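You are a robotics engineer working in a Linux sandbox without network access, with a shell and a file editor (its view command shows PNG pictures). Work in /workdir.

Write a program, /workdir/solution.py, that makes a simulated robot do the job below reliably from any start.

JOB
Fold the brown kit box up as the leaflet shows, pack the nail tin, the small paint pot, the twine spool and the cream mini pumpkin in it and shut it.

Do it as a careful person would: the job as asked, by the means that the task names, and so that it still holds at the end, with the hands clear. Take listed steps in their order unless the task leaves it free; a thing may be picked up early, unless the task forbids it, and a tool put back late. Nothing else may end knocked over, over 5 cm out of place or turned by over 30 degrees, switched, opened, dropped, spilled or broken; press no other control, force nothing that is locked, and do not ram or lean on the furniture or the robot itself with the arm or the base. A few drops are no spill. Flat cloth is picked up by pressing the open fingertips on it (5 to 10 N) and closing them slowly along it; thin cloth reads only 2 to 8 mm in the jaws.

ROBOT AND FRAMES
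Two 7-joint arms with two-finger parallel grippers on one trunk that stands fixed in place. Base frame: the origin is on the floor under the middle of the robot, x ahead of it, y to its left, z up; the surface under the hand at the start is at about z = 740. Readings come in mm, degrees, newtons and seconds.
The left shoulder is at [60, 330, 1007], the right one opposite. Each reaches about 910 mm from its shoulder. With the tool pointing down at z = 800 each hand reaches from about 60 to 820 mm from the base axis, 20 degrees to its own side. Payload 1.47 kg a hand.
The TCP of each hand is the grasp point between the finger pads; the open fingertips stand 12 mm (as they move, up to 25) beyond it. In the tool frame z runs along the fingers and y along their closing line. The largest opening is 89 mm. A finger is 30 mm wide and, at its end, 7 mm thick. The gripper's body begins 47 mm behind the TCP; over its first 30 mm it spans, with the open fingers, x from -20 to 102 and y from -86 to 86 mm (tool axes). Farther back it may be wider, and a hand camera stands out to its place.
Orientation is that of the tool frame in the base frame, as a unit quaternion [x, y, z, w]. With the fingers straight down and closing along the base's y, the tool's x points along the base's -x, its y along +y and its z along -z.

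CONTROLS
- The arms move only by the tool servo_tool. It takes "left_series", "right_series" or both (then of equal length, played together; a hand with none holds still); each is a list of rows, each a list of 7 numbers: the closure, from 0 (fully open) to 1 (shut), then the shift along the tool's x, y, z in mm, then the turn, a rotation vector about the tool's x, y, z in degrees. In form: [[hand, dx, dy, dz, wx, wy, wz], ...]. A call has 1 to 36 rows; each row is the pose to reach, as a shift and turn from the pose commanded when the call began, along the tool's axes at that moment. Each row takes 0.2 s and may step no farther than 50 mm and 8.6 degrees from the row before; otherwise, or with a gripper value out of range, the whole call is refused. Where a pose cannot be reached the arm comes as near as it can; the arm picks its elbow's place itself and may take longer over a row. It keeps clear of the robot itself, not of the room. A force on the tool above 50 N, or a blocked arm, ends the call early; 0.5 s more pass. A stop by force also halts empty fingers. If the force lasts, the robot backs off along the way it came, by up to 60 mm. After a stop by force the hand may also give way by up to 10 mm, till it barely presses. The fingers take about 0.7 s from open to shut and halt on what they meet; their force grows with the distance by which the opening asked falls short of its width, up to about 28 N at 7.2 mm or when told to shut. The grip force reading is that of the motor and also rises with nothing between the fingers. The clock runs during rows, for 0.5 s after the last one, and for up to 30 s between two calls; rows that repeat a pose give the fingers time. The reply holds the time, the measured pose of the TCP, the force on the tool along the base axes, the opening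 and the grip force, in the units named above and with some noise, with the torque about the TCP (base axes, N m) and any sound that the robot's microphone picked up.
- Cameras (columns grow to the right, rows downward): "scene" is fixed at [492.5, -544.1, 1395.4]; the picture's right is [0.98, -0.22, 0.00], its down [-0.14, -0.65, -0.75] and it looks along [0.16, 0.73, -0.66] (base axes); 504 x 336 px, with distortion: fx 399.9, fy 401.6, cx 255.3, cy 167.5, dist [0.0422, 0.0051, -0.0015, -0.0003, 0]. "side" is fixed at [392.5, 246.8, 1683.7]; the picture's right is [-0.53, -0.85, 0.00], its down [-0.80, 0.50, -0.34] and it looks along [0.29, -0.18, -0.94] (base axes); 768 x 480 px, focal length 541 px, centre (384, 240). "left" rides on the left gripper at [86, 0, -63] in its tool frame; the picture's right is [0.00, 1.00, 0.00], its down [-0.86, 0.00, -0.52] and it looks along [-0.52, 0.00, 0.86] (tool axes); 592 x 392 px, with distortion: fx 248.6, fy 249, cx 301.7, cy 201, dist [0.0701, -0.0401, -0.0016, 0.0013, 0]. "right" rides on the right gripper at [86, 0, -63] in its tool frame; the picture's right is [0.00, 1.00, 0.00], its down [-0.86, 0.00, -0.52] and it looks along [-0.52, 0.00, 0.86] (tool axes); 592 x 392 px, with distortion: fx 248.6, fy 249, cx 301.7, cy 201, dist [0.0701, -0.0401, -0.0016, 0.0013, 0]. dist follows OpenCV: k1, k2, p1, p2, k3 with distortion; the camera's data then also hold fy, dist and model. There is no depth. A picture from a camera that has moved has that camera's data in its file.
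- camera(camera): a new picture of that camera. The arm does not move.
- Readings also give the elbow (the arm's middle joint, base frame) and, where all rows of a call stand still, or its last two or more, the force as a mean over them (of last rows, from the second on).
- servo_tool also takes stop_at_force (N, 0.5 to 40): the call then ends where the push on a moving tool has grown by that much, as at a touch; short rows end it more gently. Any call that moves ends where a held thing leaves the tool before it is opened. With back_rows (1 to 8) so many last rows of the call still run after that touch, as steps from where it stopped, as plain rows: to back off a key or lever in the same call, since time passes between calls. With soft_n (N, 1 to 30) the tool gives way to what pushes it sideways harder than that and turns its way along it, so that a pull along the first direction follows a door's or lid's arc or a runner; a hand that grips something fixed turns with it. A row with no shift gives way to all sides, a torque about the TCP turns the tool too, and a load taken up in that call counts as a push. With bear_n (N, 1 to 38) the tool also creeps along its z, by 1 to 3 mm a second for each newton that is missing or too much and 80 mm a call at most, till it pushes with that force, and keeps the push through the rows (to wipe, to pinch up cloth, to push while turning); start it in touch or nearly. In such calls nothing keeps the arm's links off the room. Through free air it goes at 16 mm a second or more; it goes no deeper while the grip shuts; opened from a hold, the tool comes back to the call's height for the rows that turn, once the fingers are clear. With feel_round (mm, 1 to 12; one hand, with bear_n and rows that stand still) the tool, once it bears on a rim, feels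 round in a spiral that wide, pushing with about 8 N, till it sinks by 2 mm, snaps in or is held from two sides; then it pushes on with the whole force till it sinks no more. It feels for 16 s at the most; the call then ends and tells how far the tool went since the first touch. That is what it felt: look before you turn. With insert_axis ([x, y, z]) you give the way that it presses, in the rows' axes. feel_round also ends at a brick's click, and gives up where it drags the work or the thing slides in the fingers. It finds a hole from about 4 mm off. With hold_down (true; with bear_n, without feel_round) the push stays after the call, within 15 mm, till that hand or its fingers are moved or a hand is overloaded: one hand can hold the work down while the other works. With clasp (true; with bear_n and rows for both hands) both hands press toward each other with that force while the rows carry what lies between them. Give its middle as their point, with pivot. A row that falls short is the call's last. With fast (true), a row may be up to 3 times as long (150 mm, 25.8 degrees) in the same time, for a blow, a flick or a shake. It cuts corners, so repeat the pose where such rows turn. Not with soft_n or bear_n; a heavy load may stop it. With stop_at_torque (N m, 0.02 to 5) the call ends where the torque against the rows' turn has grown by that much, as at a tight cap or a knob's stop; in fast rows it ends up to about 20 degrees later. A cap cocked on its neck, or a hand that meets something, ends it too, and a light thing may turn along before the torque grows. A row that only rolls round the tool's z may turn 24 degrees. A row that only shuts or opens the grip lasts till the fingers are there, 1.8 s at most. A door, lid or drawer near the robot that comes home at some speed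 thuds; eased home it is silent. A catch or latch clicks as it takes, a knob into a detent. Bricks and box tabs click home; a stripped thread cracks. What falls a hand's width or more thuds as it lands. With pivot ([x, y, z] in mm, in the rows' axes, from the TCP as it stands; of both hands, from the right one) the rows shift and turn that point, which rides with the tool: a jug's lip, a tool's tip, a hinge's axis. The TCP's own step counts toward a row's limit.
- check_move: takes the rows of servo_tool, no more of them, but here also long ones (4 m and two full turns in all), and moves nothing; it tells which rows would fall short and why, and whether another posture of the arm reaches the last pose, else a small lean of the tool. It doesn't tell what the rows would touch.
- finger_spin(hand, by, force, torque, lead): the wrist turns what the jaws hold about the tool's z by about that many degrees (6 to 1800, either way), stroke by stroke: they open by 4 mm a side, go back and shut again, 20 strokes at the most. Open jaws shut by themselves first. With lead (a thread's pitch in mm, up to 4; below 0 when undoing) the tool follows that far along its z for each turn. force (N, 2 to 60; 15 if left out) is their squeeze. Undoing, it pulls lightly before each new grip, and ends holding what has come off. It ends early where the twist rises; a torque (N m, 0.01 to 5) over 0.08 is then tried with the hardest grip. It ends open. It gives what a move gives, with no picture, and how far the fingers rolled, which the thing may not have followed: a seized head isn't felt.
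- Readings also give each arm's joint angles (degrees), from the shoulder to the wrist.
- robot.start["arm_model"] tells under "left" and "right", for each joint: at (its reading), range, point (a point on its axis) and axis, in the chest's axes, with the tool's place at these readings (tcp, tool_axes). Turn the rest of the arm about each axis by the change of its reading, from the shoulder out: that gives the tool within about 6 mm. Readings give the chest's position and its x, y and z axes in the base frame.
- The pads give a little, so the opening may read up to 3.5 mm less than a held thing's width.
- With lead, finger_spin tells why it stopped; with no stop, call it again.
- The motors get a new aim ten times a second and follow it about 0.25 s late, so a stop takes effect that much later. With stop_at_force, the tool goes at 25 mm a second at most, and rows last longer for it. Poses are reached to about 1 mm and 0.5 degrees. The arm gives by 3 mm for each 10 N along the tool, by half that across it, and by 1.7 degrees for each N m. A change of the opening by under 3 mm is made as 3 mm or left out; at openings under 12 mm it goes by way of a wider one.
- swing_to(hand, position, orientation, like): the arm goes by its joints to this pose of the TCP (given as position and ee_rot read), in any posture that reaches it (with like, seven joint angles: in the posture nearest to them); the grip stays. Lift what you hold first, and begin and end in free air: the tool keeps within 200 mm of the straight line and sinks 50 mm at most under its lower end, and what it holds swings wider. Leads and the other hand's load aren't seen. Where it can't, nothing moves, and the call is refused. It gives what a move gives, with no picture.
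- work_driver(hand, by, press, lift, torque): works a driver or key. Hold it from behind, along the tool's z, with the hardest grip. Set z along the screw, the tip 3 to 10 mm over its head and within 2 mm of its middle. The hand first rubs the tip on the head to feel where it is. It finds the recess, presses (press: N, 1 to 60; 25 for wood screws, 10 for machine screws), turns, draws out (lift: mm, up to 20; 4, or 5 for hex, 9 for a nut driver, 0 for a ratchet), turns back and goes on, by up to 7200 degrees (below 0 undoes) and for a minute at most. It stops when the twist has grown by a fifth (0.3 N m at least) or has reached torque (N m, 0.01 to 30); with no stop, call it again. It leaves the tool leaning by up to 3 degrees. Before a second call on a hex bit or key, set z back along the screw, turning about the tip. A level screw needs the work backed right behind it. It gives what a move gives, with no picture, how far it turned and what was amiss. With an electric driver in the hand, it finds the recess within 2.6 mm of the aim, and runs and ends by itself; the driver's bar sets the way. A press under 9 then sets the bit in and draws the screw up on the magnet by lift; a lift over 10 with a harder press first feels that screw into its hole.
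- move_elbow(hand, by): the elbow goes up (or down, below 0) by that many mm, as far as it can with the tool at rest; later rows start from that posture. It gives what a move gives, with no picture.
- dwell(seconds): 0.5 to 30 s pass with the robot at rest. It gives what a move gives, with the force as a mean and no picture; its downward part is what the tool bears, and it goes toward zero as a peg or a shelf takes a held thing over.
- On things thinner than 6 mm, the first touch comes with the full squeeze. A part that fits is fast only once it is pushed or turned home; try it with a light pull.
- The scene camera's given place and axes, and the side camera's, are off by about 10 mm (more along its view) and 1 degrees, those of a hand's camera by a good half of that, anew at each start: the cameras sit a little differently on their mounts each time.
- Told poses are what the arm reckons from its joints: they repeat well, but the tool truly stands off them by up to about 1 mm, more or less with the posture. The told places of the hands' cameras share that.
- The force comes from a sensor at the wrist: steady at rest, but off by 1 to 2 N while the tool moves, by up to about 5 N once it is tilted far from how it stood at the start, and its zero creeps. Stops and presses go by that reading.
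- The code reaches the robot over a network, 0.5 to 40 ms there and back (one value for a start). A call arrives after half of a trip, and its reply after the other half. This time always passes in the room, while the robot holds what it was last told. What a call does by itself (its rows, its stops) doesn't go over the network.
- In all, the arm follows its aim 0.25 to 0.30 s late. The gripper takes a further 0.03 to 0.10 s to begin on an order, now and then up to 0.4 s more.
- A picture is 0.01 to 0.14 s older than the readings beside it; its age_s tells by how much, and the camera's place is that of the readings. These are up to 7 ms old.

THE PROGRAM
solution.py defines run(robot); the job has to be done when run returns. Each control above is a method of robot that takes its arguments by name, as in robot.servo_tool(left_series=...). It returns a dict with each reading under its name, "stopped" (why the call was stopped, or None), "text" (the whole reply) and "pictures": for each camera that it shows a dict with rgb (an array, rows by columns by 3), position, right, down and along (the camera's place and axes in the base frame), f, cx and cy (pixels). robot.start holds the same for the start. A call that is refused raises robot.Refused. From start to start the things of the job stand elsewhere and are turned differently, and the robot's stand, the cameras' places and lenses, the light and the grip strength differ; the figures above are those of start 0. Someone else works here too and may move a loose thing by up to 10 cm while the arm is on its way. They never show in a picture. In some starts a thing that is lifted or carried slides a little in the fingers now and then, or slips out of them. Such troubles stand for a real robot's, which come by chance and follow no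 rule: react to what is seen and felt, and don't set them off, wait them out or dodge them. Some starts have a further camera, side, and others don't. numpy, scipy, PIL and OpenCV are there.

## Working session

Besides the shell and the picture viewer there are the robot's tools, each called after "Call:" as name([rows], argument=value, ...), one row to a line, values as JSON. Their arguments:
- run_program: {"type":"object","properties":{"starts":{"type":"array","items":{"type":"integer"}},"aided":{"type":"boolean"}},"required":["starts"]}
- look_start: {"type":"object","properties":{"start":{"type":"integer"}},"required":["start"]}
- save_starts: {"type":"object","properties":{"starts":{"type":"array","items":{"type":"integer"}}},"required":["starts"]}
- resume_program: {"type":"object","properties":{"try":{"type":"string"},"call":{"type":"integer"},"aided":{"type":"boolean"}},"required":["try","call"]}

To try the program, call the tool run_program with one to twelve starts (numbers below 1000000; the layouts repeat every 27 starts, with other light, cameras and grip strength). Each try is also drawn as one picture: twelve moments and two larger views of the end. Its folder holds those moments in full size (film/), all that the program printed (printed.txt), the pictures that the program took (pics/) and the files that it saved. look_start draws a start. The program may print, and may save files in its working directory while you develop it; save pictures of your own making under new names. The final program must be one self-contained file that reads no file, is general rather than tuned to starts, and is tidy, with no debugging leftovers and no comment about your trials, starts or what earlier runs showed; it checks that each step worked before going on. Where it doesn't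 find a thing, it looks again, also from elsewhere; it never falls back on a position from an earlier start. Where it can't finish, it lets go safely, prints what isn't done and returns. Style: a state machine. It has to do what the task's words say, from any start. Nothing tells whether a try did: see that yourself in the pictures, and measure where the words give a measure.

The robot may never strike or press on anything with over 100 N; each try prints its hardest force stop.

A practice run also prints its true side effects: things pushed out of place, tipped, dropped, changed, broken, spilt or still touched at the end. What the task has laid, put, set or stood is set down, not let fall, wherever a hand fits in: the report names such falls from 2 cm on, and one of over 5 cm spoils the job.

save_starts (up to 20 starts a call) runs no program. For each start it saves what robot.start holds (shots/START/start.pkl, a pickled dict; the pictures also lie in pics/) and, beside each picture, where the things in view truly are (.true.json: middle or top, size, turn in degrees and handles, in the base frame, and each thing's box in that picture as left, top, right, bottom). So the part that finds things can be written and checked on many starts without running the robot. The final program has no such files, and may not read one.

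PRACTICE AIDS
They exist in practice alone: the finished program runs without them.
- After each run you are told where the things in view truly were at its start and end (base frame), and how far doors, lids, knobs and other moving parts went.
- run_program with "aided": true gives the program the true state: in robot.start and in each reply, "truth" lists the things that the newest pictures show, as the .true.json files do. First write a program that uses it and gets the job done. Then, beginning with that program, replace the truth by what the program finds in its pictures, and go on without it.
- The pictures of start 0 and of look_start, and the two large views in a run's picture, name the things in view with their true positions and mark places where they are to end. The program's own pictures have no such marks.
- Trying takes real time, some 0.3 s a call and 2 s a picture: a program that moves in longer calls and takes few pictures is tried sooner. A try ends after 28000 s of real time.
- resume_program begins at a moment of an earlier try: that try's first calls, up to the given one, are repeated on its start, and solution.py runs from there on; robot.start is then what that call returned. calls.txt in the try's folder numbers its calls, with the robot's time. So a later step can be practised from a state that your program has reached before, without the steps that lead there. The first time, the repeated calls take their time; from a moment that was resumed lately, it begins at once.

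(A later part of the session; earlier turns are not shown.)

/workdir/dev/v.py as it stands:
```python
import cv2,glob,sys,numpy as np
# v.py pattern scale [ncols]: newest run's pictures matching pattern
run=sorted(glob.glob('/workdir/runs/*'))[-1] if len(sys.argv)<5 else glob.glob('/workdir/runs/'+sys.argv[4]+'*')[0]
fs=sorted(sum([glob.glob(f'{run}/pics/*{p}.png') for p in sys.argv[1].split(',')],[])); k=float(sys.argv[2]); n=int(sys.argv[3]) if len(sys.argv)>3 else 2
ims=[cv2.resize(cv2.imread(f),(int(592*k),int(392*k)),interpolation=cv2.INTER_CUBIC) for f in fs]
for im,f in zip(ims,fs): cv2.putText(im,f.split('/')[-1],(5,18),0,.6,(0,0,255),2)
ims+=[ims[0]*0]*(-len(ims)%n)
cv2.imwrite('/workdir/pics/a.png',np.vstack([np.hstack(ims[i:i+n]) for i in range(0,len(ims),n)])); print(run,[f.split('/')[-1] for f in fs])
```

Call:
resume_program(try="037_start15", call=173, aided=true)

```text
start 15: the program ran to its end; ended at 292 s after 39 calls; force stops 0; side effects: kit box front is still touched; kit box inner is still touched; picture: runs/039_start15/film.png
truly, at the start (base frame, mm): brown kit box middle [544.0, 51.0, 741.0], turned 169.0 degrees; nail tin middle [733.0, 9.0, 753.0], turned -32.0 degrees; brown kit box inside top [544.0, 50.0, 743.0], turned 169.0 degrees; small paint pot middle [772.0, 210.0, 757.0], turned -19.0 degrees; twine spool middle [787.0, 92.0, 757.0], turned 103.0 degrees; cream mini pumpkin middle [818.0, -106.0, 758.0], turned 15.0 degrees; brown kit box right front ear middle [455.0, 177.0, 741.0], turned to -0.0 degrees (shut 90.0, open 0.0); brown kit box right lid wing middle [407.0, -136.0, 741.0], turned to 0.0 degrees (shut 90.0, open 0.0); brown kit box inner wall middle [574.0, 209.0, 741.0], turned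 to 0.0 degrees (shut 90.0, open 0.0); brown kit box lid middle [506.0, -151.0, 741.0], turned to 0.0 degrees (shut 90.0, open 0.0); brown kit box wall top middle [569.0, 182.0, 741.0], turned to -0.0 degrees (shut 90.0, open 0.0); brown kit box front wall middle [564.0, 155.0, 741.0], turned to -0.0 degrees (shut 90.0, open 0.0); brown kit box right back ear middle [416.0, -32.0, 741.0], turned to 0.0 degrees (shut 90.0, open 0.0); brown kit box back wall middle [525.0, -53.0, 741.0], turned to -0.0 degrees (shut 90.0, open 0.0); brown kit box lid flap middle [488.0, -246.0, 741.0], turned to 0.0 degrees (shut 90.0, open 0.0); brown kit box right side middle [435.0, 72.0, 741.0], turned to 0.0 degrees (shut 90.0, open 0.0)
truly, at the end (base frame, mm): brown kit box middle [447.0, 62.0, 742.0], turned 180.0 degrees; nail tin middle [733.0, 9.0, 753.0], turned -32.0 degrees; brown kit box inside top [447.0, 60.0, 743.0], turned 180.0 degrees; small paint pot middle [772.0, 210.0, 757.0], turned -19.0 degrees; twine spool middle [787.0, 92.0, 757.0], turned 103.0 degrees; cream mini pumpkin middle [818.0, -106.0, 758.0], turned 15.0 degrees; brown kit box wall top middle [447.0, 140.0, 790.0], turned to 83.5 degrees (shut 90.0, open 0.0); brown kit box inner wall middle [447.0, 137.0, 767.0], turned to 97.1 degrees (shut 90.0, open 0.0); brown kit box front wall middle [447.0, 144.0, 766.0], turned to 89.6 degrees (shut 90.0, open 0.0); brown kit box left front ear middle [505.0, 140.0, 766.0], turned to 89.6 degrees (shut 90.0, open 0.0); brown kit box right front ear middle [389.0, 141.0, 766.0], turned to 89.6 degrees (shut 90.0, open 0.0); brown kit box left side middle [534.0, 62.0, 766.0], turned to 89.2 degrees (shut 90.0, open 0.0); brown kit box lid flap middle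 [446.0, -218.0, 829.0], turned to 0.3 degrees (shut 90.0, open 0.0); brown kit box right side middle [360.0, 62.0, 766.0], turned to 88.9 degrees (shut 90.0, open 0.0); brown kit box right lid wing middle [346.0, -137.0, 784.0], turned to 0.4 degrees (shut 90.0, open 0.0); brown kit box left back ear middle [507.0, -20.0, 766.0], turned to 81.3 degrees (shut 90.0, open 0.0)
truly, parts that move: brown kit box right front ear turns from 90 (shut) to 0 (open) degrees: -0 at the start, -0 to 89.6 on the way, 89.6 at the end; brown kit box right lid wing turns from 90 (shut) to 0 (open) degrees: 0 at the start, -0.6 to 0.4 on the way, 0.4 at the end; brown kit box inner wall turns from 90 (shut) to 0 (open) degrees: 0 at the start, 0 to 97.1 on the way, 97.1 at the end; brown kit box lid turns from 90 (shut) to 0 (open) degrees: 0 at the start, 0 to 79.5 on the way, 25.6 at the end; brown kit box wall top turns from 90 (shut) to 0 (open) degrees: -0 at the start, -0 to 83.7 on the way, 83.5 at the end; brown kit box front wall turns from 90 (shut) to 0 (open) degrees: -0 at the start, -0 to 90.5 on the way, 89.6 at the end; brown kit box right back ear turns from 90 (shut) to 0 (open) degrees: 0 at the start, 0 to 147.8 on the way, 80.9 at the end; brown kit box back wall turns from 90 (shut) to 0 (open) degrees: -0 at the start, -0.3 to -0 on the way, -0 at the end
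252.2 grip |l tip[  6.1 -77.2  16.8] F[-0.5 -0.1  0. ] w9.6 |r tip[-48.9  44.  131.9] F[ 1.2 -0.6 -0.2] w0.0
    [446, 62, 742] 180.0 0 inner=97 front=90 top=84 feL=90 sR=89 sL=90 beR=76 beL=77
261.7 ear |r tip[-66.2  44.4  25.7] F[-0.3  0.6 -0.2] w3.2
    [447, 62, 742] 180.0 0 inner=97 front=90 top=84 feL=90 sR=89 sL=90 beR=148 beL=77
    [447, 62, 742] 180.0 0 inner=97 front=90 top=84 feL=90 sR=89 sL=90 beR=81 beL=77
272.6 ear |r tip[65.7 44.5 25.9] F[-0.4  3.4  1.2] w2.9
    [447, 63, 742] -180.0 0 inner=97 front=90 top=84 feL=90 sR=89 sL=89 beR=81 beL=149
    [447, 62, 742] 180.0 0 inner=97 front=90 top=84 feL=90 sR=89 sL=90 beR=81 beL=81
282.6 below |r tip[-98.  271.9 -23. ] F[ 0.6 -0.5 -0.8] w0.0
284.4 up |r tip[-98.  242.2  75.7] F[ 0.2 -0.2 -0.9] w0.0
    [447, 62, 743] 180.0 1 inner=97 front=90 top=84 feL=90 sR=89 sL=90 beL=81 lid=14
286.5 up |r tip[-98.1 145.  152.1] F[ 0.8 -0.7 -0.9] w0.0
    [446, 62, 743] 180.0 1 inner=97 front=90 top=84 feL=90 sR=89 sL=89 beR=81 lid=60
288.5 up |r tip[-98.5  52.9 159. ] F[-0.6 -1.3  0.1] w0.0
    [447, 62, 742] 180.0 0 inner=97 front=90 top=84 feL=90 sR=89 sL=89 beR=81 lid=80
    [447, 62, 742] 180.0 0 inner=97 front=90 top=84 feL=90 sR=89 sL=89 beL=81 lid=26
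    [447, 62, 742] 180.0 0 inner=97 front=90 top=84 feL=90 sR=89 sL=89 beL=81 lid=26 feR=90
```

```bash
cd /workdir; python3 dev/v.py scene,left,right 1.3 3 039_start15; grep -n "" runs/039_start15/calls.txt | sed -n '174,214p' | tr '\n' ';'
```

```text
/workdir/runs/039_start15 ['253_scene.png', '254_right.png', '255_left.png']
174:174 248.4 s camera;175:175 249.8 s servo_tool;176:176 251.1 s servo_tool;177:177 252.2 s servo_tool;178:178 252.3 s camera;179:179 255.2 s swing_to;180:180 256.6 s servo_tool;181:181 257.5 s servo_tool;182:182 258.7 s servo_tool;183:183 261.7 s servo_tool;184:184 261.7 s camera;185:185 264.1 s servo_tool;186:186 265.0 s servo_tool;187:187 266.4 s servo_tool;188:188 266.4 s camera;189:189 267.6 s servo_tool;190:190 268.5 s servo_tool;191:191 269.7 s servo_tool;192:192 272.6 s servo_tool;193:193 272.7 s camera;194:194 275.0 s servo_tool;195:195 276.2 s servo_tool;196:196 277.6 s servo_tool;197:197 277.6 s camera;198:198 279.9 s swing_to;199:199 281.2 s servo_tool;200:200 282.6 s servo_tool;201:201 284.4 s servo_tool;202:202 284.4 s camera;203:203 286.5 s servo_tool;204:204 286.6 s camera;205:205 288.5 s servo_tool;206:206 288.5 s camera;207:207 291.3 s servo_tool;208:208 292.2 s servo_tool;209:209 292.2 s camera;210:210 292.3 s camera;211:211 292.3 s camera;212:212 292.3 s camera;
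```

View /workdir/pics/a.png

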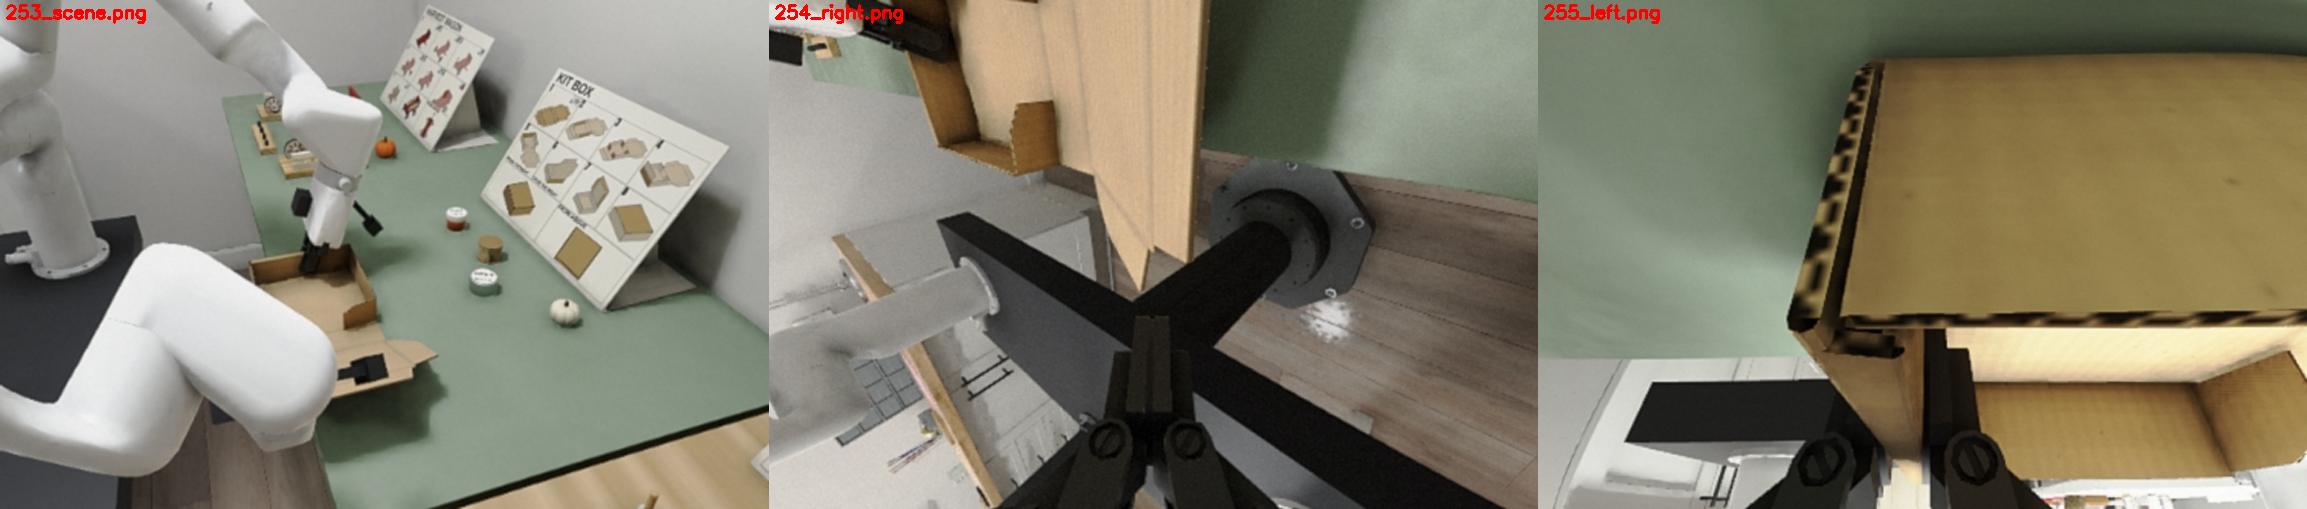

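```bash
cd /workdir; ls; ls dev runs; cat dev/a_base.py
```

```text
dev
pics
runs
shots
solution.py
start0
dev:
a_base.py
c_job.py
kin.py
lib0.py
mk.sh
tools.py
v.py
z_dev.py

runs:
003_start0
004_start4
005_start15
006_start15
007_start15
008_start15
009_start15
010_start15
011_start15
012_start15
013_start15
014_start15
015_start15
016_start15
017_start15
018_start15
019_start15
020_start15
021_start15
022_start15
023_start15
024_start15
025_start15
026_start15
027_start15
028_start15
029_start15
030_start15
031_start15
032_start15
033_start15
034_start15
035_start15
036_start15
037_start15
038_start15
039_start15
import numpy as np
import cv2
from scipy.optimize import least_squares
from scipy.spatial.transform import Rotation

TABLE = 740.0
HANDS = ("left", "right")
U, V, Z = np.eye(3)
OPEN = 88.9


class Trouble(Exception):
    """A step did not work."""


# ---------------------------------------------------------------- geometry

def sind(degrees):
    return np.sin(np.radians(degrees))


def cosd(degrees):
    return np.cos(np.radians(degrees))


def unit(vector):
    vector = np.asarray(vector, float)
    return vector / np.linalg.norm(vector)


def turn(axis, degrees):
    return Rotation.from_rotvec(unit(axis) * np.radians(degrees)).as_matrix()


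def leaning(toward, degrees):
    """The fingers' direction when the hand's top leans toward a level direction."""
    return -Z * cosd(degrees) - unit(toward) * sind(degrees)


def steps(first, last, most):
    return np.linspace(first, last, int(np.ceil(abs(last - first) / most)) + 1)


def fingertip(width):
    """How far the fingertips stand beyond the TCP at this opening."""
    return np.sqrt(55.0 ** 2 - (width / 2 - 9) ** 2) - 29.9


class Pose:
    """A TCP pose in the base frame, with the jaws' opening."""

    def __init__(self, position, axes, width):
        self.position, self.axes, self.width = np.array(position, float), np.array(axes, float), width

    def shifted(self, by):
        return Pose(self.position + by, self.axes, self.width)

    def opened(self, width):
        return Pose(self.position, self.axes, width)


class Frame:
    """Axes on the table. For the box: u across it, v toward its lid, z up. It may be mirrored."""

    def __init__(self, x, y, heading, mirror=1):
        self.origin, self.heading, self.mirror = np.array([x, y, TABLE]), heading, mirror
        self.axes = turn(Z, heading) @ np.diag([1.0, mirror, 1.0])

    def to_base(self, points):
        return self.origin + np.asarray(points, float) @ self.axes.T

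    def from_base(self, points):
        return (np.asarray(points, float) - self.origin) @ self.axes

    def pose(self, point, along, camera, width=0.0, finger=None):
        """Puts the fingertips' middle at a point, or the pad's end of the finger on the side `finger`."""
        z = unit(self.axes @ along)
        x = self.axes @ camera
        x = unit(x - z * (x @ z))
        y = np.cross(z, x)
        position = self.to_base(point) - z * fingertip(width)
        if finger is not None:
            position -= y * np.sign(y @ (self.axes @ finger)) * width / 2
        return Pose(position, np.column_stack([x, y, z]), width)


# ---------------------------------------------------------------- the arms

class Arms:
    """Moves the hands through poses and keeps the newest readings."""

    def __init__(self, robot):
        self.robot, self.reading = robot, robot.start
        self.aim = {hand: self.measured(hand) for hand in HANDS}

    def measured(self, hand):
        axes = Rotation.from_quat(self.reading[hand + "_ee_rot"]).as_matrix()
        return Pose(self.reading[hand + "_position"], axes, self.width(hand))

    def width(self, hand):
        return float(np.clip(self.reading[hand + "_gripper_width"], 0, OPEN))

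    def force(self, hand):
        return np.array(self.reading[hand + "_force"], float)

    def _rows(self, paths, pace):
        """Splits paths of equal length into rows that go in step."""
        rows = {hand: [] for hand in paths}
        last = {hand: self.aim[hand] for hand in paths}
        for goals in zip(*paths.values()):
            goals = dict(zip(paths, goals))
            spin = {hand: Rotation.from_matrix(last[hand].axes.T @ goals[hand].axes).as_rotvec() for hand in paths}
            count = max(max(np.linalg.norm(goals[hand].position - last[hand].position) / pace,
                            np.degrees(np.linalg.norm(spin[hand])) / 7.5, 1) for hand in paths)
            count = int(np.ceil(count - 1e-6))
            for hand, goal in goals.items():
                first = last[hand]
                for part in np.arange(1, count + 1) / count:
                    rows[hand].append(Pose(first.position + part * (goal.position - first.position),
                                           first.axes @ Rotation.from_rotvec(part * spin[hand]).as_matrix(),
                                           first.width + part * (goal.width - first.width)))
            last = goals
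        return rows

    def _row(self, hand, pose):
        start = self.aim[hand]
        spin = Rotation.from_matrix(start.axes.T @ pose.axes).as_rotvec(degrees=True)
        closure = np.clip(1 - pose.width / OPEN, 0, 1)
        return [float(value) for value in (closure, *((pose.position - start.position) @ start.axes), *spin)]

    def move_both(self, paths, pace=45.0, **options):
        """Plays the paths; `pace` is the longest step of a row. Tells why it stopped, or None."""
        rows = self._rows(paths, pace)
        while any(rows.values()):
            series = {hand: [self._row(hand, pose) for pose in poses[:36]] for hand, poses in rows.items()}
            spun = np.max([np.linalg.norm(np.array(part)[:, 4:], axis=1) for part in series.values()], axis=0)
            count = int(np.argmax(spun > 90)) if spun.max() > 90 else len(spun)
            self.reading = self.robot.servo_tool(
                **{hand + "_series": part[:count] for hand, part in series.items()}, **options)
            stopped = self.reading["stopped"] or ("out of reach" if "out of reach" in self.reading["text"] else None)
            for hand, poses in rows.items():
                self.aim[hand] = poses[count - 1]
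                del poses[:count]
            if stopped:
                for hand in HANDS if self.reading["stopped"] else rows:
                    self.aim[hand] = self.measured(hand).opened(self.aim[hand].width)
                return stopped
        return None

    def move(self, hand, *poses, **options):
        return self.move_both({hand: list(poses)}, **options)

    def jaws(self, hand, width):
        return self.move(hand, self.aim[hand].opened(width))

    def wait(self, seconds):
        self.reading = self.robot.dwell(seconds=seconds)

    def posture(self, hand, pose):
        """Joint angles of a relaxed, elbow-up posture for a pose."""
        side = 1 if hand == "left" else -1
        wrist = pose.position - 247 * pose.axes[:, 2]
        ahead, inward = wrist[0] - 60, 330 - side * wrist[1]
        bearing = np.degrees(np.arctan2(inward, ahead))
        camera = np.degrees(np.arctan2(-side * pose.axes[1, 0], pose.axes[0, 0]))
        reach = np.hypot(ahead, inward)
        shoulder = np.interp(reach, [300, 600, 700], [-8, 38, 60])
        elbow = np.interp(reach, [300, 600, 700], [163, 95, 55])
        return [bearing, shoulder, 0.0, elbow, 0.0, 180 - shoulder - elbow, (bearing - camera + 180) % 360 - 180]

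    def swing(self, hand, pose):
        orientation = Rotation.from_matrix(pose.axes).as_quat()
        self.reading = self.robot.swing_to(hand=hand, position=pose.position.tolist(), orientation=orientation.tolist(),
                                           like=[float(angle) for angle in self.posture(hand, pose)])
        self.aim[hand] = self.measured(hand).opened(self.aim[hand].width)
```

```bash
cd /workdir; cat dev/c_job.py; cat dev/z_dev.py; cat dev/mk.sh
```

```text
# ---------------------------------------------------------------- the job

SIDE_HINGE, END_HINGE, EAR_HINGE, CARD, WALL = 86.5, 81.5, 78.3, 3.0, 48.0
CLEAR = 115.0
INSIDE_EDGE = 46.0


class Job:
    def __init__(self, robot):
        self.arms = Arms(robot)
        self.box = None
        self.pressed = {}

    def set_box(self, frame):
        self.box = frame
        self.lid_hand, self.front_hand = HANDS if frame.mirror > 0 else HANDS[::-1]

    def outward(self, hand):
        """The direction along the box toward this hand's end."""
        return V if hand == self.lid_hand else -V

    def press(self, poses, force):
        """Goes down to poses that just touch, then on till each hand bears this force, straight down."""
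        arms = self.arms
        arms.move_both({hand: [pose.shifted(10 * Z)] for hand, pose in poses.items()})
        free = {hand: arms.force(hand) for hand in poses}
        offsets = {hand: np.array([-0.1, 0, -0.55]) * force for hand in poses}
        for _ in range(5):
            arms.move_both({hand: [pose.shifted(offsets[hand])] for hand, pose in poses.items()}, pace=8)
            self.pressed.update(offsets)
            borne = {hand: arms.force(hand) - free[hand] for hand in poses}
            if all(f[2] > 0.85 * force and np.hypot(*f[:2]) < 0.5 + 0.07 * force for f in borne.values()):
                return
            for hand, f in borne.items():
                offsets[hand] = offsets[hand] + np.append(0.6 * f[:2], -np.clip((force - f[2]) / 1.6, -3, 6))
        if min(f[2] for f in borne.values()) < force / 2:
            raise Trouble("nothing under the fingers to press on")

    def rise(self, *hands, height=CLEAR):
        """Eases off what the hands press on and takes them straight up."""
        arms = self.arms
        for _ in range(2):
            paths = {}
            for hand in hands:
                eased = arms.aim[hand].shifted(-self.pressed.pop(hand, 0 * Z))
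                tips = eased.position[2] + eased.axes[2, 2] * fingertip(eased.width) - TABLE
                paths[hand] = [eased, eased.shifted(5 * Z), eased.shifted(max(height - tips, 5) * Z)]
            if not arms.move_both(paths):
                return

    def park(self, hand):
        self.rise(hand)
        side = 1 if hand == "left" else -1
        self.arms.swing(hand, Frame(430, 330 * side, 0).pose(220 * Z, -Z, U, self.arms.aim[hand].width))

    def holding_pose(self, frame, hand, u, away):
        out = self.outward(hand)
        return frame.pose(u * U + away * out + 6.5 * Z, leaning(out, 30), U)

    def drag(self, goal):
        """Slides the flat blank to another place with a hand on its front wall and one on its back wall."""
        arms, start = self.arms, self.box
        poses = {hand: self.holding_pose(start, hand, 0, 108) for hand in HANDS}
        for hand in HANDS:
            arms.swing(hand, poses[hand].shifted(CLEAR * Z))
        self.press(poses, 10)
        count = max(np.linalg.norm(goal.origin - start.origin) / 14, abs(goal.heading - start.heading) / 4)
        frames = [Frame(*(start.origin + part * (goal.origin - start.origin))[:2],
                        start.heading + part * (goal.heading - start.heading), start.mirror)
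                  for part in steps(0, 1, 1 / max(count, 1))]
        arms.move_both({hand: [self.holding_pose(frame, hand, 0, 108).shifted(self.pressed[hand]) for frame in frames]
                        for hand in HANDS})
        self.rise(*HANDS)

    def hold_down(self, hand, u=0.0, away=32.0):
        """Holds the box's bottom down with shut fingers that lean out of the other hand's way."""
        pose = self.holding_pose(self.box, hand, u, away)
        self.travel(hand, pose.shifted(CLEAR * Z))
        self.press({hand: pose}, 25)

    def travel(self, hand, pose):
        """Goes through free air: by the joints where the hand has far to go or to turn."""
        aim = self.arms.aim[hand]
        spin = np.degrees(Rotation.from_matrix(aim.axes.T @ pose.axes).magnitude())
        if spin > 60 or np.linalg.norm(pose.position - aim.position) > 250:
            self.arms.swing(hand, pose)
        self.arms.move(hand, pose)

    def under_edge(self, hinge, out, length, angle, lean, camera, width=OPEN, bite=13.0):
        """The pose in which the outer pad bears a panel that stands at this angle: on its edge, later on its face."""
        along = out * cosd(angle) + Z * sind(angle)
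        edge = hinge + Z * CARD / 2 + length * along + CARD / 2 * (out * sind(angle) - Z * cosd(angle))
        slope = along if angle > 90 - lean else -leaning(out, lean)
        return self.box.pose(edge - bite * slope, leaning(out, lean), camera, width, out)

    def near_side(self):
        arms, hand = self.arms, self.front_hand

        def bearing(angle):
            return self.under_edge(-SIDE_HINGE * U - 45 * V, -U, 48.5, angle, 28, -V, bite=15)

        self.hold_down(self.lid_hand, 20)
        below = bearing(0).shifted(-13 * Z)
        above = below.shifted(-70 * below.axes[:, 2])
        self.travel(hand, above.shifted(60 * Z))
        arms.move(hand, above, below, *[bearing(angle) for angle in steps(0, 143, 9)])
        arms.wait(8)
        arms.move(hand, *[bearing(angle) for angle in steps(143, 62, 12)])
        self.rise(*HANDS)

    def crease_side(self, sign, first, last):
        arms, hand = self.arms, self.front_hand

        def bearing(angle):
            return self.under_edge(sign * SIDE_HINGE * U - 45 * V, sign * U, 48.5, angle, 28, -V, bite=13)

        self.travel(hand, bearing(first).shifted(45 * Z))
        for a0,a1 in ((first,140),(140,155),(155,last)):
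            arms.move(hand, *[bearing(angle) for angle in steps(a0, a1, 9)]); self.dev.log('side',hand); self.dev.angles()
        arms.wait(6)
        arms.move(hand, *[bearing(angle) for angle in steps(last, 75, 12)])
        self.rise(hand, height=90); self.dev.angles()

    def side_grip(self, frame, sign, angle, tilt=0.0, width=0.0):
        """A pose on the near (-1) or far (1) side at its angle, with the blank tipped over the table's edge."""
        tip = turn(V, -tilt)
        along = sign * U * cosd(angle) + Z * sind(angle)
        point = (INSIDE_EDGE + sign * SIDE_HINGE) * U - sign * 50 * V + Z * CARD / 2 + 21 * along
        return frame.pose(tip @ point - INSIDE_EDGE * U, -tip @ along, -sign * V, width)

    def far_side(self, angle, goal):
        arms, holder, hand = self.arms, self.lid_hand, self.front_hand
        grip = self.side_grip(self.box, -1, angle, width=30)
        astride = self.side_grip(goal, 1, 47, 17, OPEN)
        self.travel(hand, astride.shifted(50 * Z + 8 * goal.axes[:, 0]))
        self.travel(holder, grip.shifted(-90 * grip.axes[:, 2]))
        arms.move(holder, grip)
        arms.move(holder, self.side_grip(self.box, -1, angle))
        arms.move(holder, self.side_grip(goal, -1, angle), self.side_grip(goal, -1, angle, 17), pace=15)
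        self.set_box(goal)
        arms.move(hand, astride.shifted(8 * goal.axes[:, 0]), astride)
        arms.move(hand, self.side_grip(goal, 1, 47, 17)); self.dev.log('0',hand)
        free = self.side_grip(goal, -1, angle, 17, 36)
        arms.move(holder, free)
        arms.move(holder, free.shifted(-60 * free.axes[:, 2]), free.shifted(-90 * free.axes[:, 2] + goal.axes @ (130 * V + 50 * Z)))
        arms.move(hand, *[self.side_grip(goal, 1, angle) for angle in (*steps(64, 127, 7), *steps(120, 71, 7))])
        arms.jaws(hand, 30)
        self.rise(hand); self.dev.angles()

    def fold_ear(self, hand, sign, side_angle, fold=135, first_angle=0):
        """Takes an ear loosely between the fingers and turns it about its crease."""
        arms, out = self.arms, self.outward(hand)

        def on_ear(angle, width, tilt=88.0):
            up = sign * U * cosd(tilt) + Z * sind(tilt)
            along = out * cosd(angle) + (Z * cosd(tilt) - sign * U * sind(tilt)) * sind(angle)
            point = sign * SIDE_HINGE * U + EAR_HINGE * out + 26 * up + 41 * along
            return self.box.pose(point, -up, -sign * along, width)

        first = on_ear(first_angle, 34, side_angle)
        self.travel(hand, first.shifted(-55 * first.axes[:, 2]))
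        arms.move(hand, first)
        arms.move(hand, on_ear(first_angle, 0, side_angle))
        arms.move(hand, *[on_ear(angle, 0) for angle in steps(first_angle, fold, 7)]); self.dev.log('ear',hand); self.dev.angles()
        arms.move(hand, *[on_ear(angle, 0) for angle in steps(fold, fold - 49, 7)], on_ear(fold - 56, 0, side_angle))
        arms.jaws(hand, 30)
        self.rise(hand, height=80)

    def fold_ears(self, hand, holder):
        self.rise(*HANDS)
        self.travel(hand, self.box.pose(-95 * U + 125 * self.outward(hand) + CLEAR * Z, -Z, self.outward(hand), 34))
        self.hold_down(holder, 0, 42)
        for sign in (-1, 1):
            self.fold_ear(hand, sign, 78)

    def front_wall(self):
        arms, hand = self.arms, self.front_hand

        def bearing(angle):
            across = np.interp(angle, [20, 60], [-70, -20])
            return self.under_edge(-END_HINGE * V + across * U, -V, 102, angle, 40, U, 40, 15)

        below = bearing(0).shifted(-8 * Z)
        above = below.shifted(-60 * below.axes[:, 2])
        self.travel(hand, above.shifted(50 * Z))
        arms.move(hand, above, below); self.dev.log('below',hand)
        for a0,a1 in ((0,45),(45,70),(70,92)):
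            arms.move(hand, *[bearing(angle) for angle in steps(a0, a1, 7)]); self.dev.log('up',hand); self.dev.angles()
        arms.wait(2)
        arms.move(hand, *[bearing(angle) for angle in steps(92, 40, 13)])
        arms.move(hand, bearing(40).shifted(-50 * bearing(40).axes[:, 2])); self.dev.angles()

    def hold_sides(self):
        """Lays the open fingers across both back ears and presses them down, which stands both sides upright."""
        arms, hand = self.arms, self.lid_hand
        along = leaning(V, 80)

        def on_ears(height, width):
            return self.box.pose(87 * V + (height + 15) * Z + 20 * along, along, Z, width)

        self.rise(hand)
        self.travel(hand, on_ears(CLEAR, OPEN)); self.dev.joints(hand)
        arms.move(hand, on_ears(62, OPEN)); self.dev.log('above',hand)
        arms.move(hand, on_ears(48, OPEN), pace=5); self.dev.log('touch',hand); self.dev.angles()
        arms.move(hand, on_ears(40, 72), pace=2); self.dev.log('in',hand); self.dev.angles()
        for h in (36,32,28):
            arms.move(hand, on_ears(h, 72), pace=3); self.dev.log('press',hand); self.dev.angles()
        self.dev.snap(hand); self.dev.snap('scene')

    def behind_wall(self, angle, across=0.0):
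        """The pose in which the back of the shut fingers bears the front wall at this angle."""
        pose = self.under_edge(-END_HINGE * V + across * U, -V, 102, angle, 40, U, 0, 15)
        return pose.shifted(self.box.axes @ (-7 * (V * cosd(40) + Z * sind(40))))

    def roll_pose(self, wall, roll):
        """The leading fingertip on the inner wall, rolled over by this angle; the other finger backs the front wall."""
        def direction(angle):
            return -V * cosd(angle) + Z * sind(angle)
        reach = np.interp(roll, [0, 60, 80, 112, 125, 170, 180], [38, 46, 42, 15, 16, 39, 41])
        top = min(0.85 * roll, 88)
        point = (-END_HINGE * V + Z * CARD / 2 + WALL * direction(wall) + 6.7 * direction(wall + top)
                 + reach * direction(wall + roll) + CARD / 2 * direction(wall + roll - 90))
        point = point - V * np.interp(roll, [50, 80], [7, 0])
        lean = np.interp(roll, [125, 170], [40, 0])
        backing = -END_HINGE - np.interp(roll, [100, 150], [4, 1.5])
        width = (point[1] - backing) / cosd(lean) if roll > 82 else 66
        return self.box.pose(point, leaning(-V, lean), U, width, V)

    def roll_in(self):
        arms, hand = self.arms, self.front_hand
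        arms.move(hand, self.behind_wall(22).shifted(self.box.axes @ (-45 * V + 55 * Z)), self.behind_wall(22))
        arms.move(hand, *[self.behind_wall(wall) for wall in steps(22, 80, 10)], self.roll_pose(90, 0)); self.dev.log('wall',hand); self.dev.angles()
        for a0,a1 in ((0,80),(80,112),(112,125),(125,145),(145,165),(165,180)):
            arms.move(hand, *[self.roll_pose(90, roll) for roll in steps(a0, a1, 5)]); self.dev.log(f'roll {a1}'); self.dev.angles(self.lid_hand)
        arms.jaws(hand, 0); self.dev.log('shut',hand); self.dev.angles(self.lid_hand)

    def bear(self, hand, force):
        """Presses straight down with this force and keeps pressing."""
        arms = self.arms
        down = (-Z @ arms.aim[hand].axes).tolist()
        arms.move(hand, *[arms.aim[hand]] * 5, bear_n=force, insert_axis=down, hold_down=True)

    def back_wall(self):
        arms, hand = self.arms, self.lid_hand

        def behind(angle):
            pose = self.under_edge(END_HINGE * V - 98 * U, V, 194, angle, 40, U, 0, np.interp(angle, [0, 60], [15, 28]))
            return pose.shifted(self.box.axes @ (7 * (V * cosd(40) - Z * sind(40))))

        below = behind(0).shifted(-6 * Z)
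        above = below.shifted(-60 * below.axes[:, 2])
        self.travel(hand, above.shifted(60 * Z))
        arms.move(hand, above, below); self.dev.log('below',hand)
        for a0,a1 in ((0,30),(30,70),(70,102)):
            arms.move(hand, *[behind(angle) for angle in steps(a0, a1, 6)]); self.dev.log('up',hand); self.dev.angles()
        arms.move(hand, *[behind(angle) for angle in steps(102, 25, 9)])
        arms.move(hand, behind(25).shifted(-70 * behind(25).axes[:, 2])); self.dev.angles()

    def lid_axes(self, back, lid):
        """The lid's hinge, the direction along the lid and that of its inner face."""
        hinge = END_HINGE * V + Z * CARD / 2 + WALL * (V * cosd(back) + Z * sind(back))
        return hinge, V * cosd(back + lid) + Z * sind(back + lid), Z * cosd(back + lid) - V * sind(back + lid)

    def lid_grip(self, part, back, lid, angle, width=0.0):
        """A pose on the near wing (-1), the far wing (1) or the flap (0), folded by this angle."""
        hinge, along, face = self.lid_axes(back, lid)
        crease, out, camera = (hinge + 82 * part * U + 95 * along, part * U, along) if part else (hinge + 153.1 * along - 30 * U, along, U)
        panel = out * cosd(angle) + face * sind(angle)
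        return self.box.pose(crease + np.interp(width, [0, OPEN], [18, 12]) * panel, -panel, camera, width)

    def fold_lid_part(self, part, back, lid, low=15):
        arms, hand = self.arms, self.lid_hand
        astride = self.lid_grip(part, back, lid, 48, OPEN)
        self.travel(hand, astride.shifted(-60 * astride.axes[:, 2])); self.dev.joints(hand)
        arms.move(hand, astride); self.dev.log('astride',hand); self.dev.angles(hand,'side')
        arms.move(hand, *[self.lid_grip(part, back, lid, 48, width) for width in steps(OPEN, 0, 20)]); self.dev.log('shut',hand); self.dev.angles()
        for a0,a1 in ((48,110),(110,140),(140,152)):
            arms.move(hand, *[self.lid_grip(part, np.interp(angle, [48, 110], [back, low]), lid, angle) for angle in steps(a0, a1, 7)]); self.dev.log(f'roll {a1}',hand); self.dev.angles()
        self.dev.joints(hand)
        arms.move(hand, *[self.lid_grip(part, np.interp(angle, [90, 130], [back, low]), lid, angle) for angle in steps(152, 90, 7)])
        arms.jaws(hand, 40)
        arms.move(hand, arms.aim[hand].shifted(-60 * arms.aim[hand].axes[:, 2])); self.dev.angles()

    def wall_grip(self, frame, width=0.0):
        return frame.pose(10 * U - 78.3 * V + 20 * Z, leaning(U, 22), U, width)

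# ---------------------------------------------------------------- dev harness
import pickle
np.set_printoptions(precision=1, suppress=True, linewidth=200)
SHORT={'left side':'sL','right side':'sR','left front ear':'feL','right front ear':'feR','left back ear':'beL','right back ear':'beR','front wall':'front','wall top':'top','inner wall':'inner','back wall':'back','lid':'lid','left lid wing':'wL','right lid wing':'wR','lid flap':'flap'}
class Dev:
    def __init__(s,job):
        s.job=job; s.th={}; s.take(job.arms.robot.start); job.dev=s; s.quiet=False
        a=job.arms; mb=a.move_both
        def move_both(paths,*k,**kw):
            r=mb(paths,*k,**kw)
            ex=[l[:200] for l in a.reading['text'].split('\n') if not l.startswith(('left_','right_','time','chest')) and 'joints allow' not in l and 'stops so far' not in l and 'stopped in row' not in l]
            if r or ex: s.log('!! '+str(r)+' '+' / '.join(ex),list(paths))
            return r
        a.move_both=move_both
        for h in HANDS:
            if a.aim[h].width<2.5: a.aim[h].width=0.
    def take(s,rep):
        t=rep.get('truth')
        if t:
            if isinstance(t,dict): t=t.get('things',t)
            for x in t: s.th[x['name'].replace('brown kit box','').strip() or 'box']=dict(x,seen=rep.get('time',s.job.arms.reading['time']))
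    def snap(s,c,name=None):
        rep=s.job.arms.robot.camera(camera=c); s.take(rep); pic=rep['pictures'][c]
        if name: pickle.dump(dict(pic,state={k:v for k,v in s.job.arms.reading.items() if k!='pictures'},truth=rep.get('truth')),open(name+'.pkl','wb'))
        return pic
    def frame(s,c='side'):
        if c: s.snap(c)
        b=s.th['box']; yaw=b['yaw']; m=1 if cosd(yaw)>0 else -1
        f=Frame(b['centre'][0],b['centre'][1],(yaw if m>0 else yaw%360-180),m); s.job.set_box(f); return f
    def angles(s,*cams,tag=''):
        for c in cams or ('side',): s.snap(c)
        t=max(x['seen'] for x in s.th.values()); b=s.th['box']
        print('  ',tag,[round(v) for v in b['centre']],b['yaw'],b.get('tilt',''),' '.join(f"{SHORT.get(n,n)}={x['now']:.0f}" for n,x in s.th.items() if 'now' in x and x['seen']>t-.3 and abs(x['now'])>0.5))
    def log(s,tag,hs=HANDS):
        a=s.job.arms; B=s.job.box; o=f"{a.reading['time']:.1f} {tag}"
        for h in ([hs] if isinstance(hs,str) else hs):
            m=a.measured(h); o+=f" |{h[0]} tip{B.from_base(m.position+m.axes[:,2]*fingertip(m.width))} F{a.force(h)@B.axes} w{m.width:.1f}"
        print(o)
    def joints(s,h): print('   q',h,np.array(s.job.arms.reading[h+'_joint angles']).round())
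#!/bin/bash
# usage: dev/mk.sh < test run
cd /workdir; cat dev/a_base.py $(ls dev/b_*.py 2>/dev/null) dev/c_job.py dev/z_dev.py > solution.py; cat >> solution.py; python3 -c "import ast;ast.parse(open('/workdir/solution.py').read())"
```

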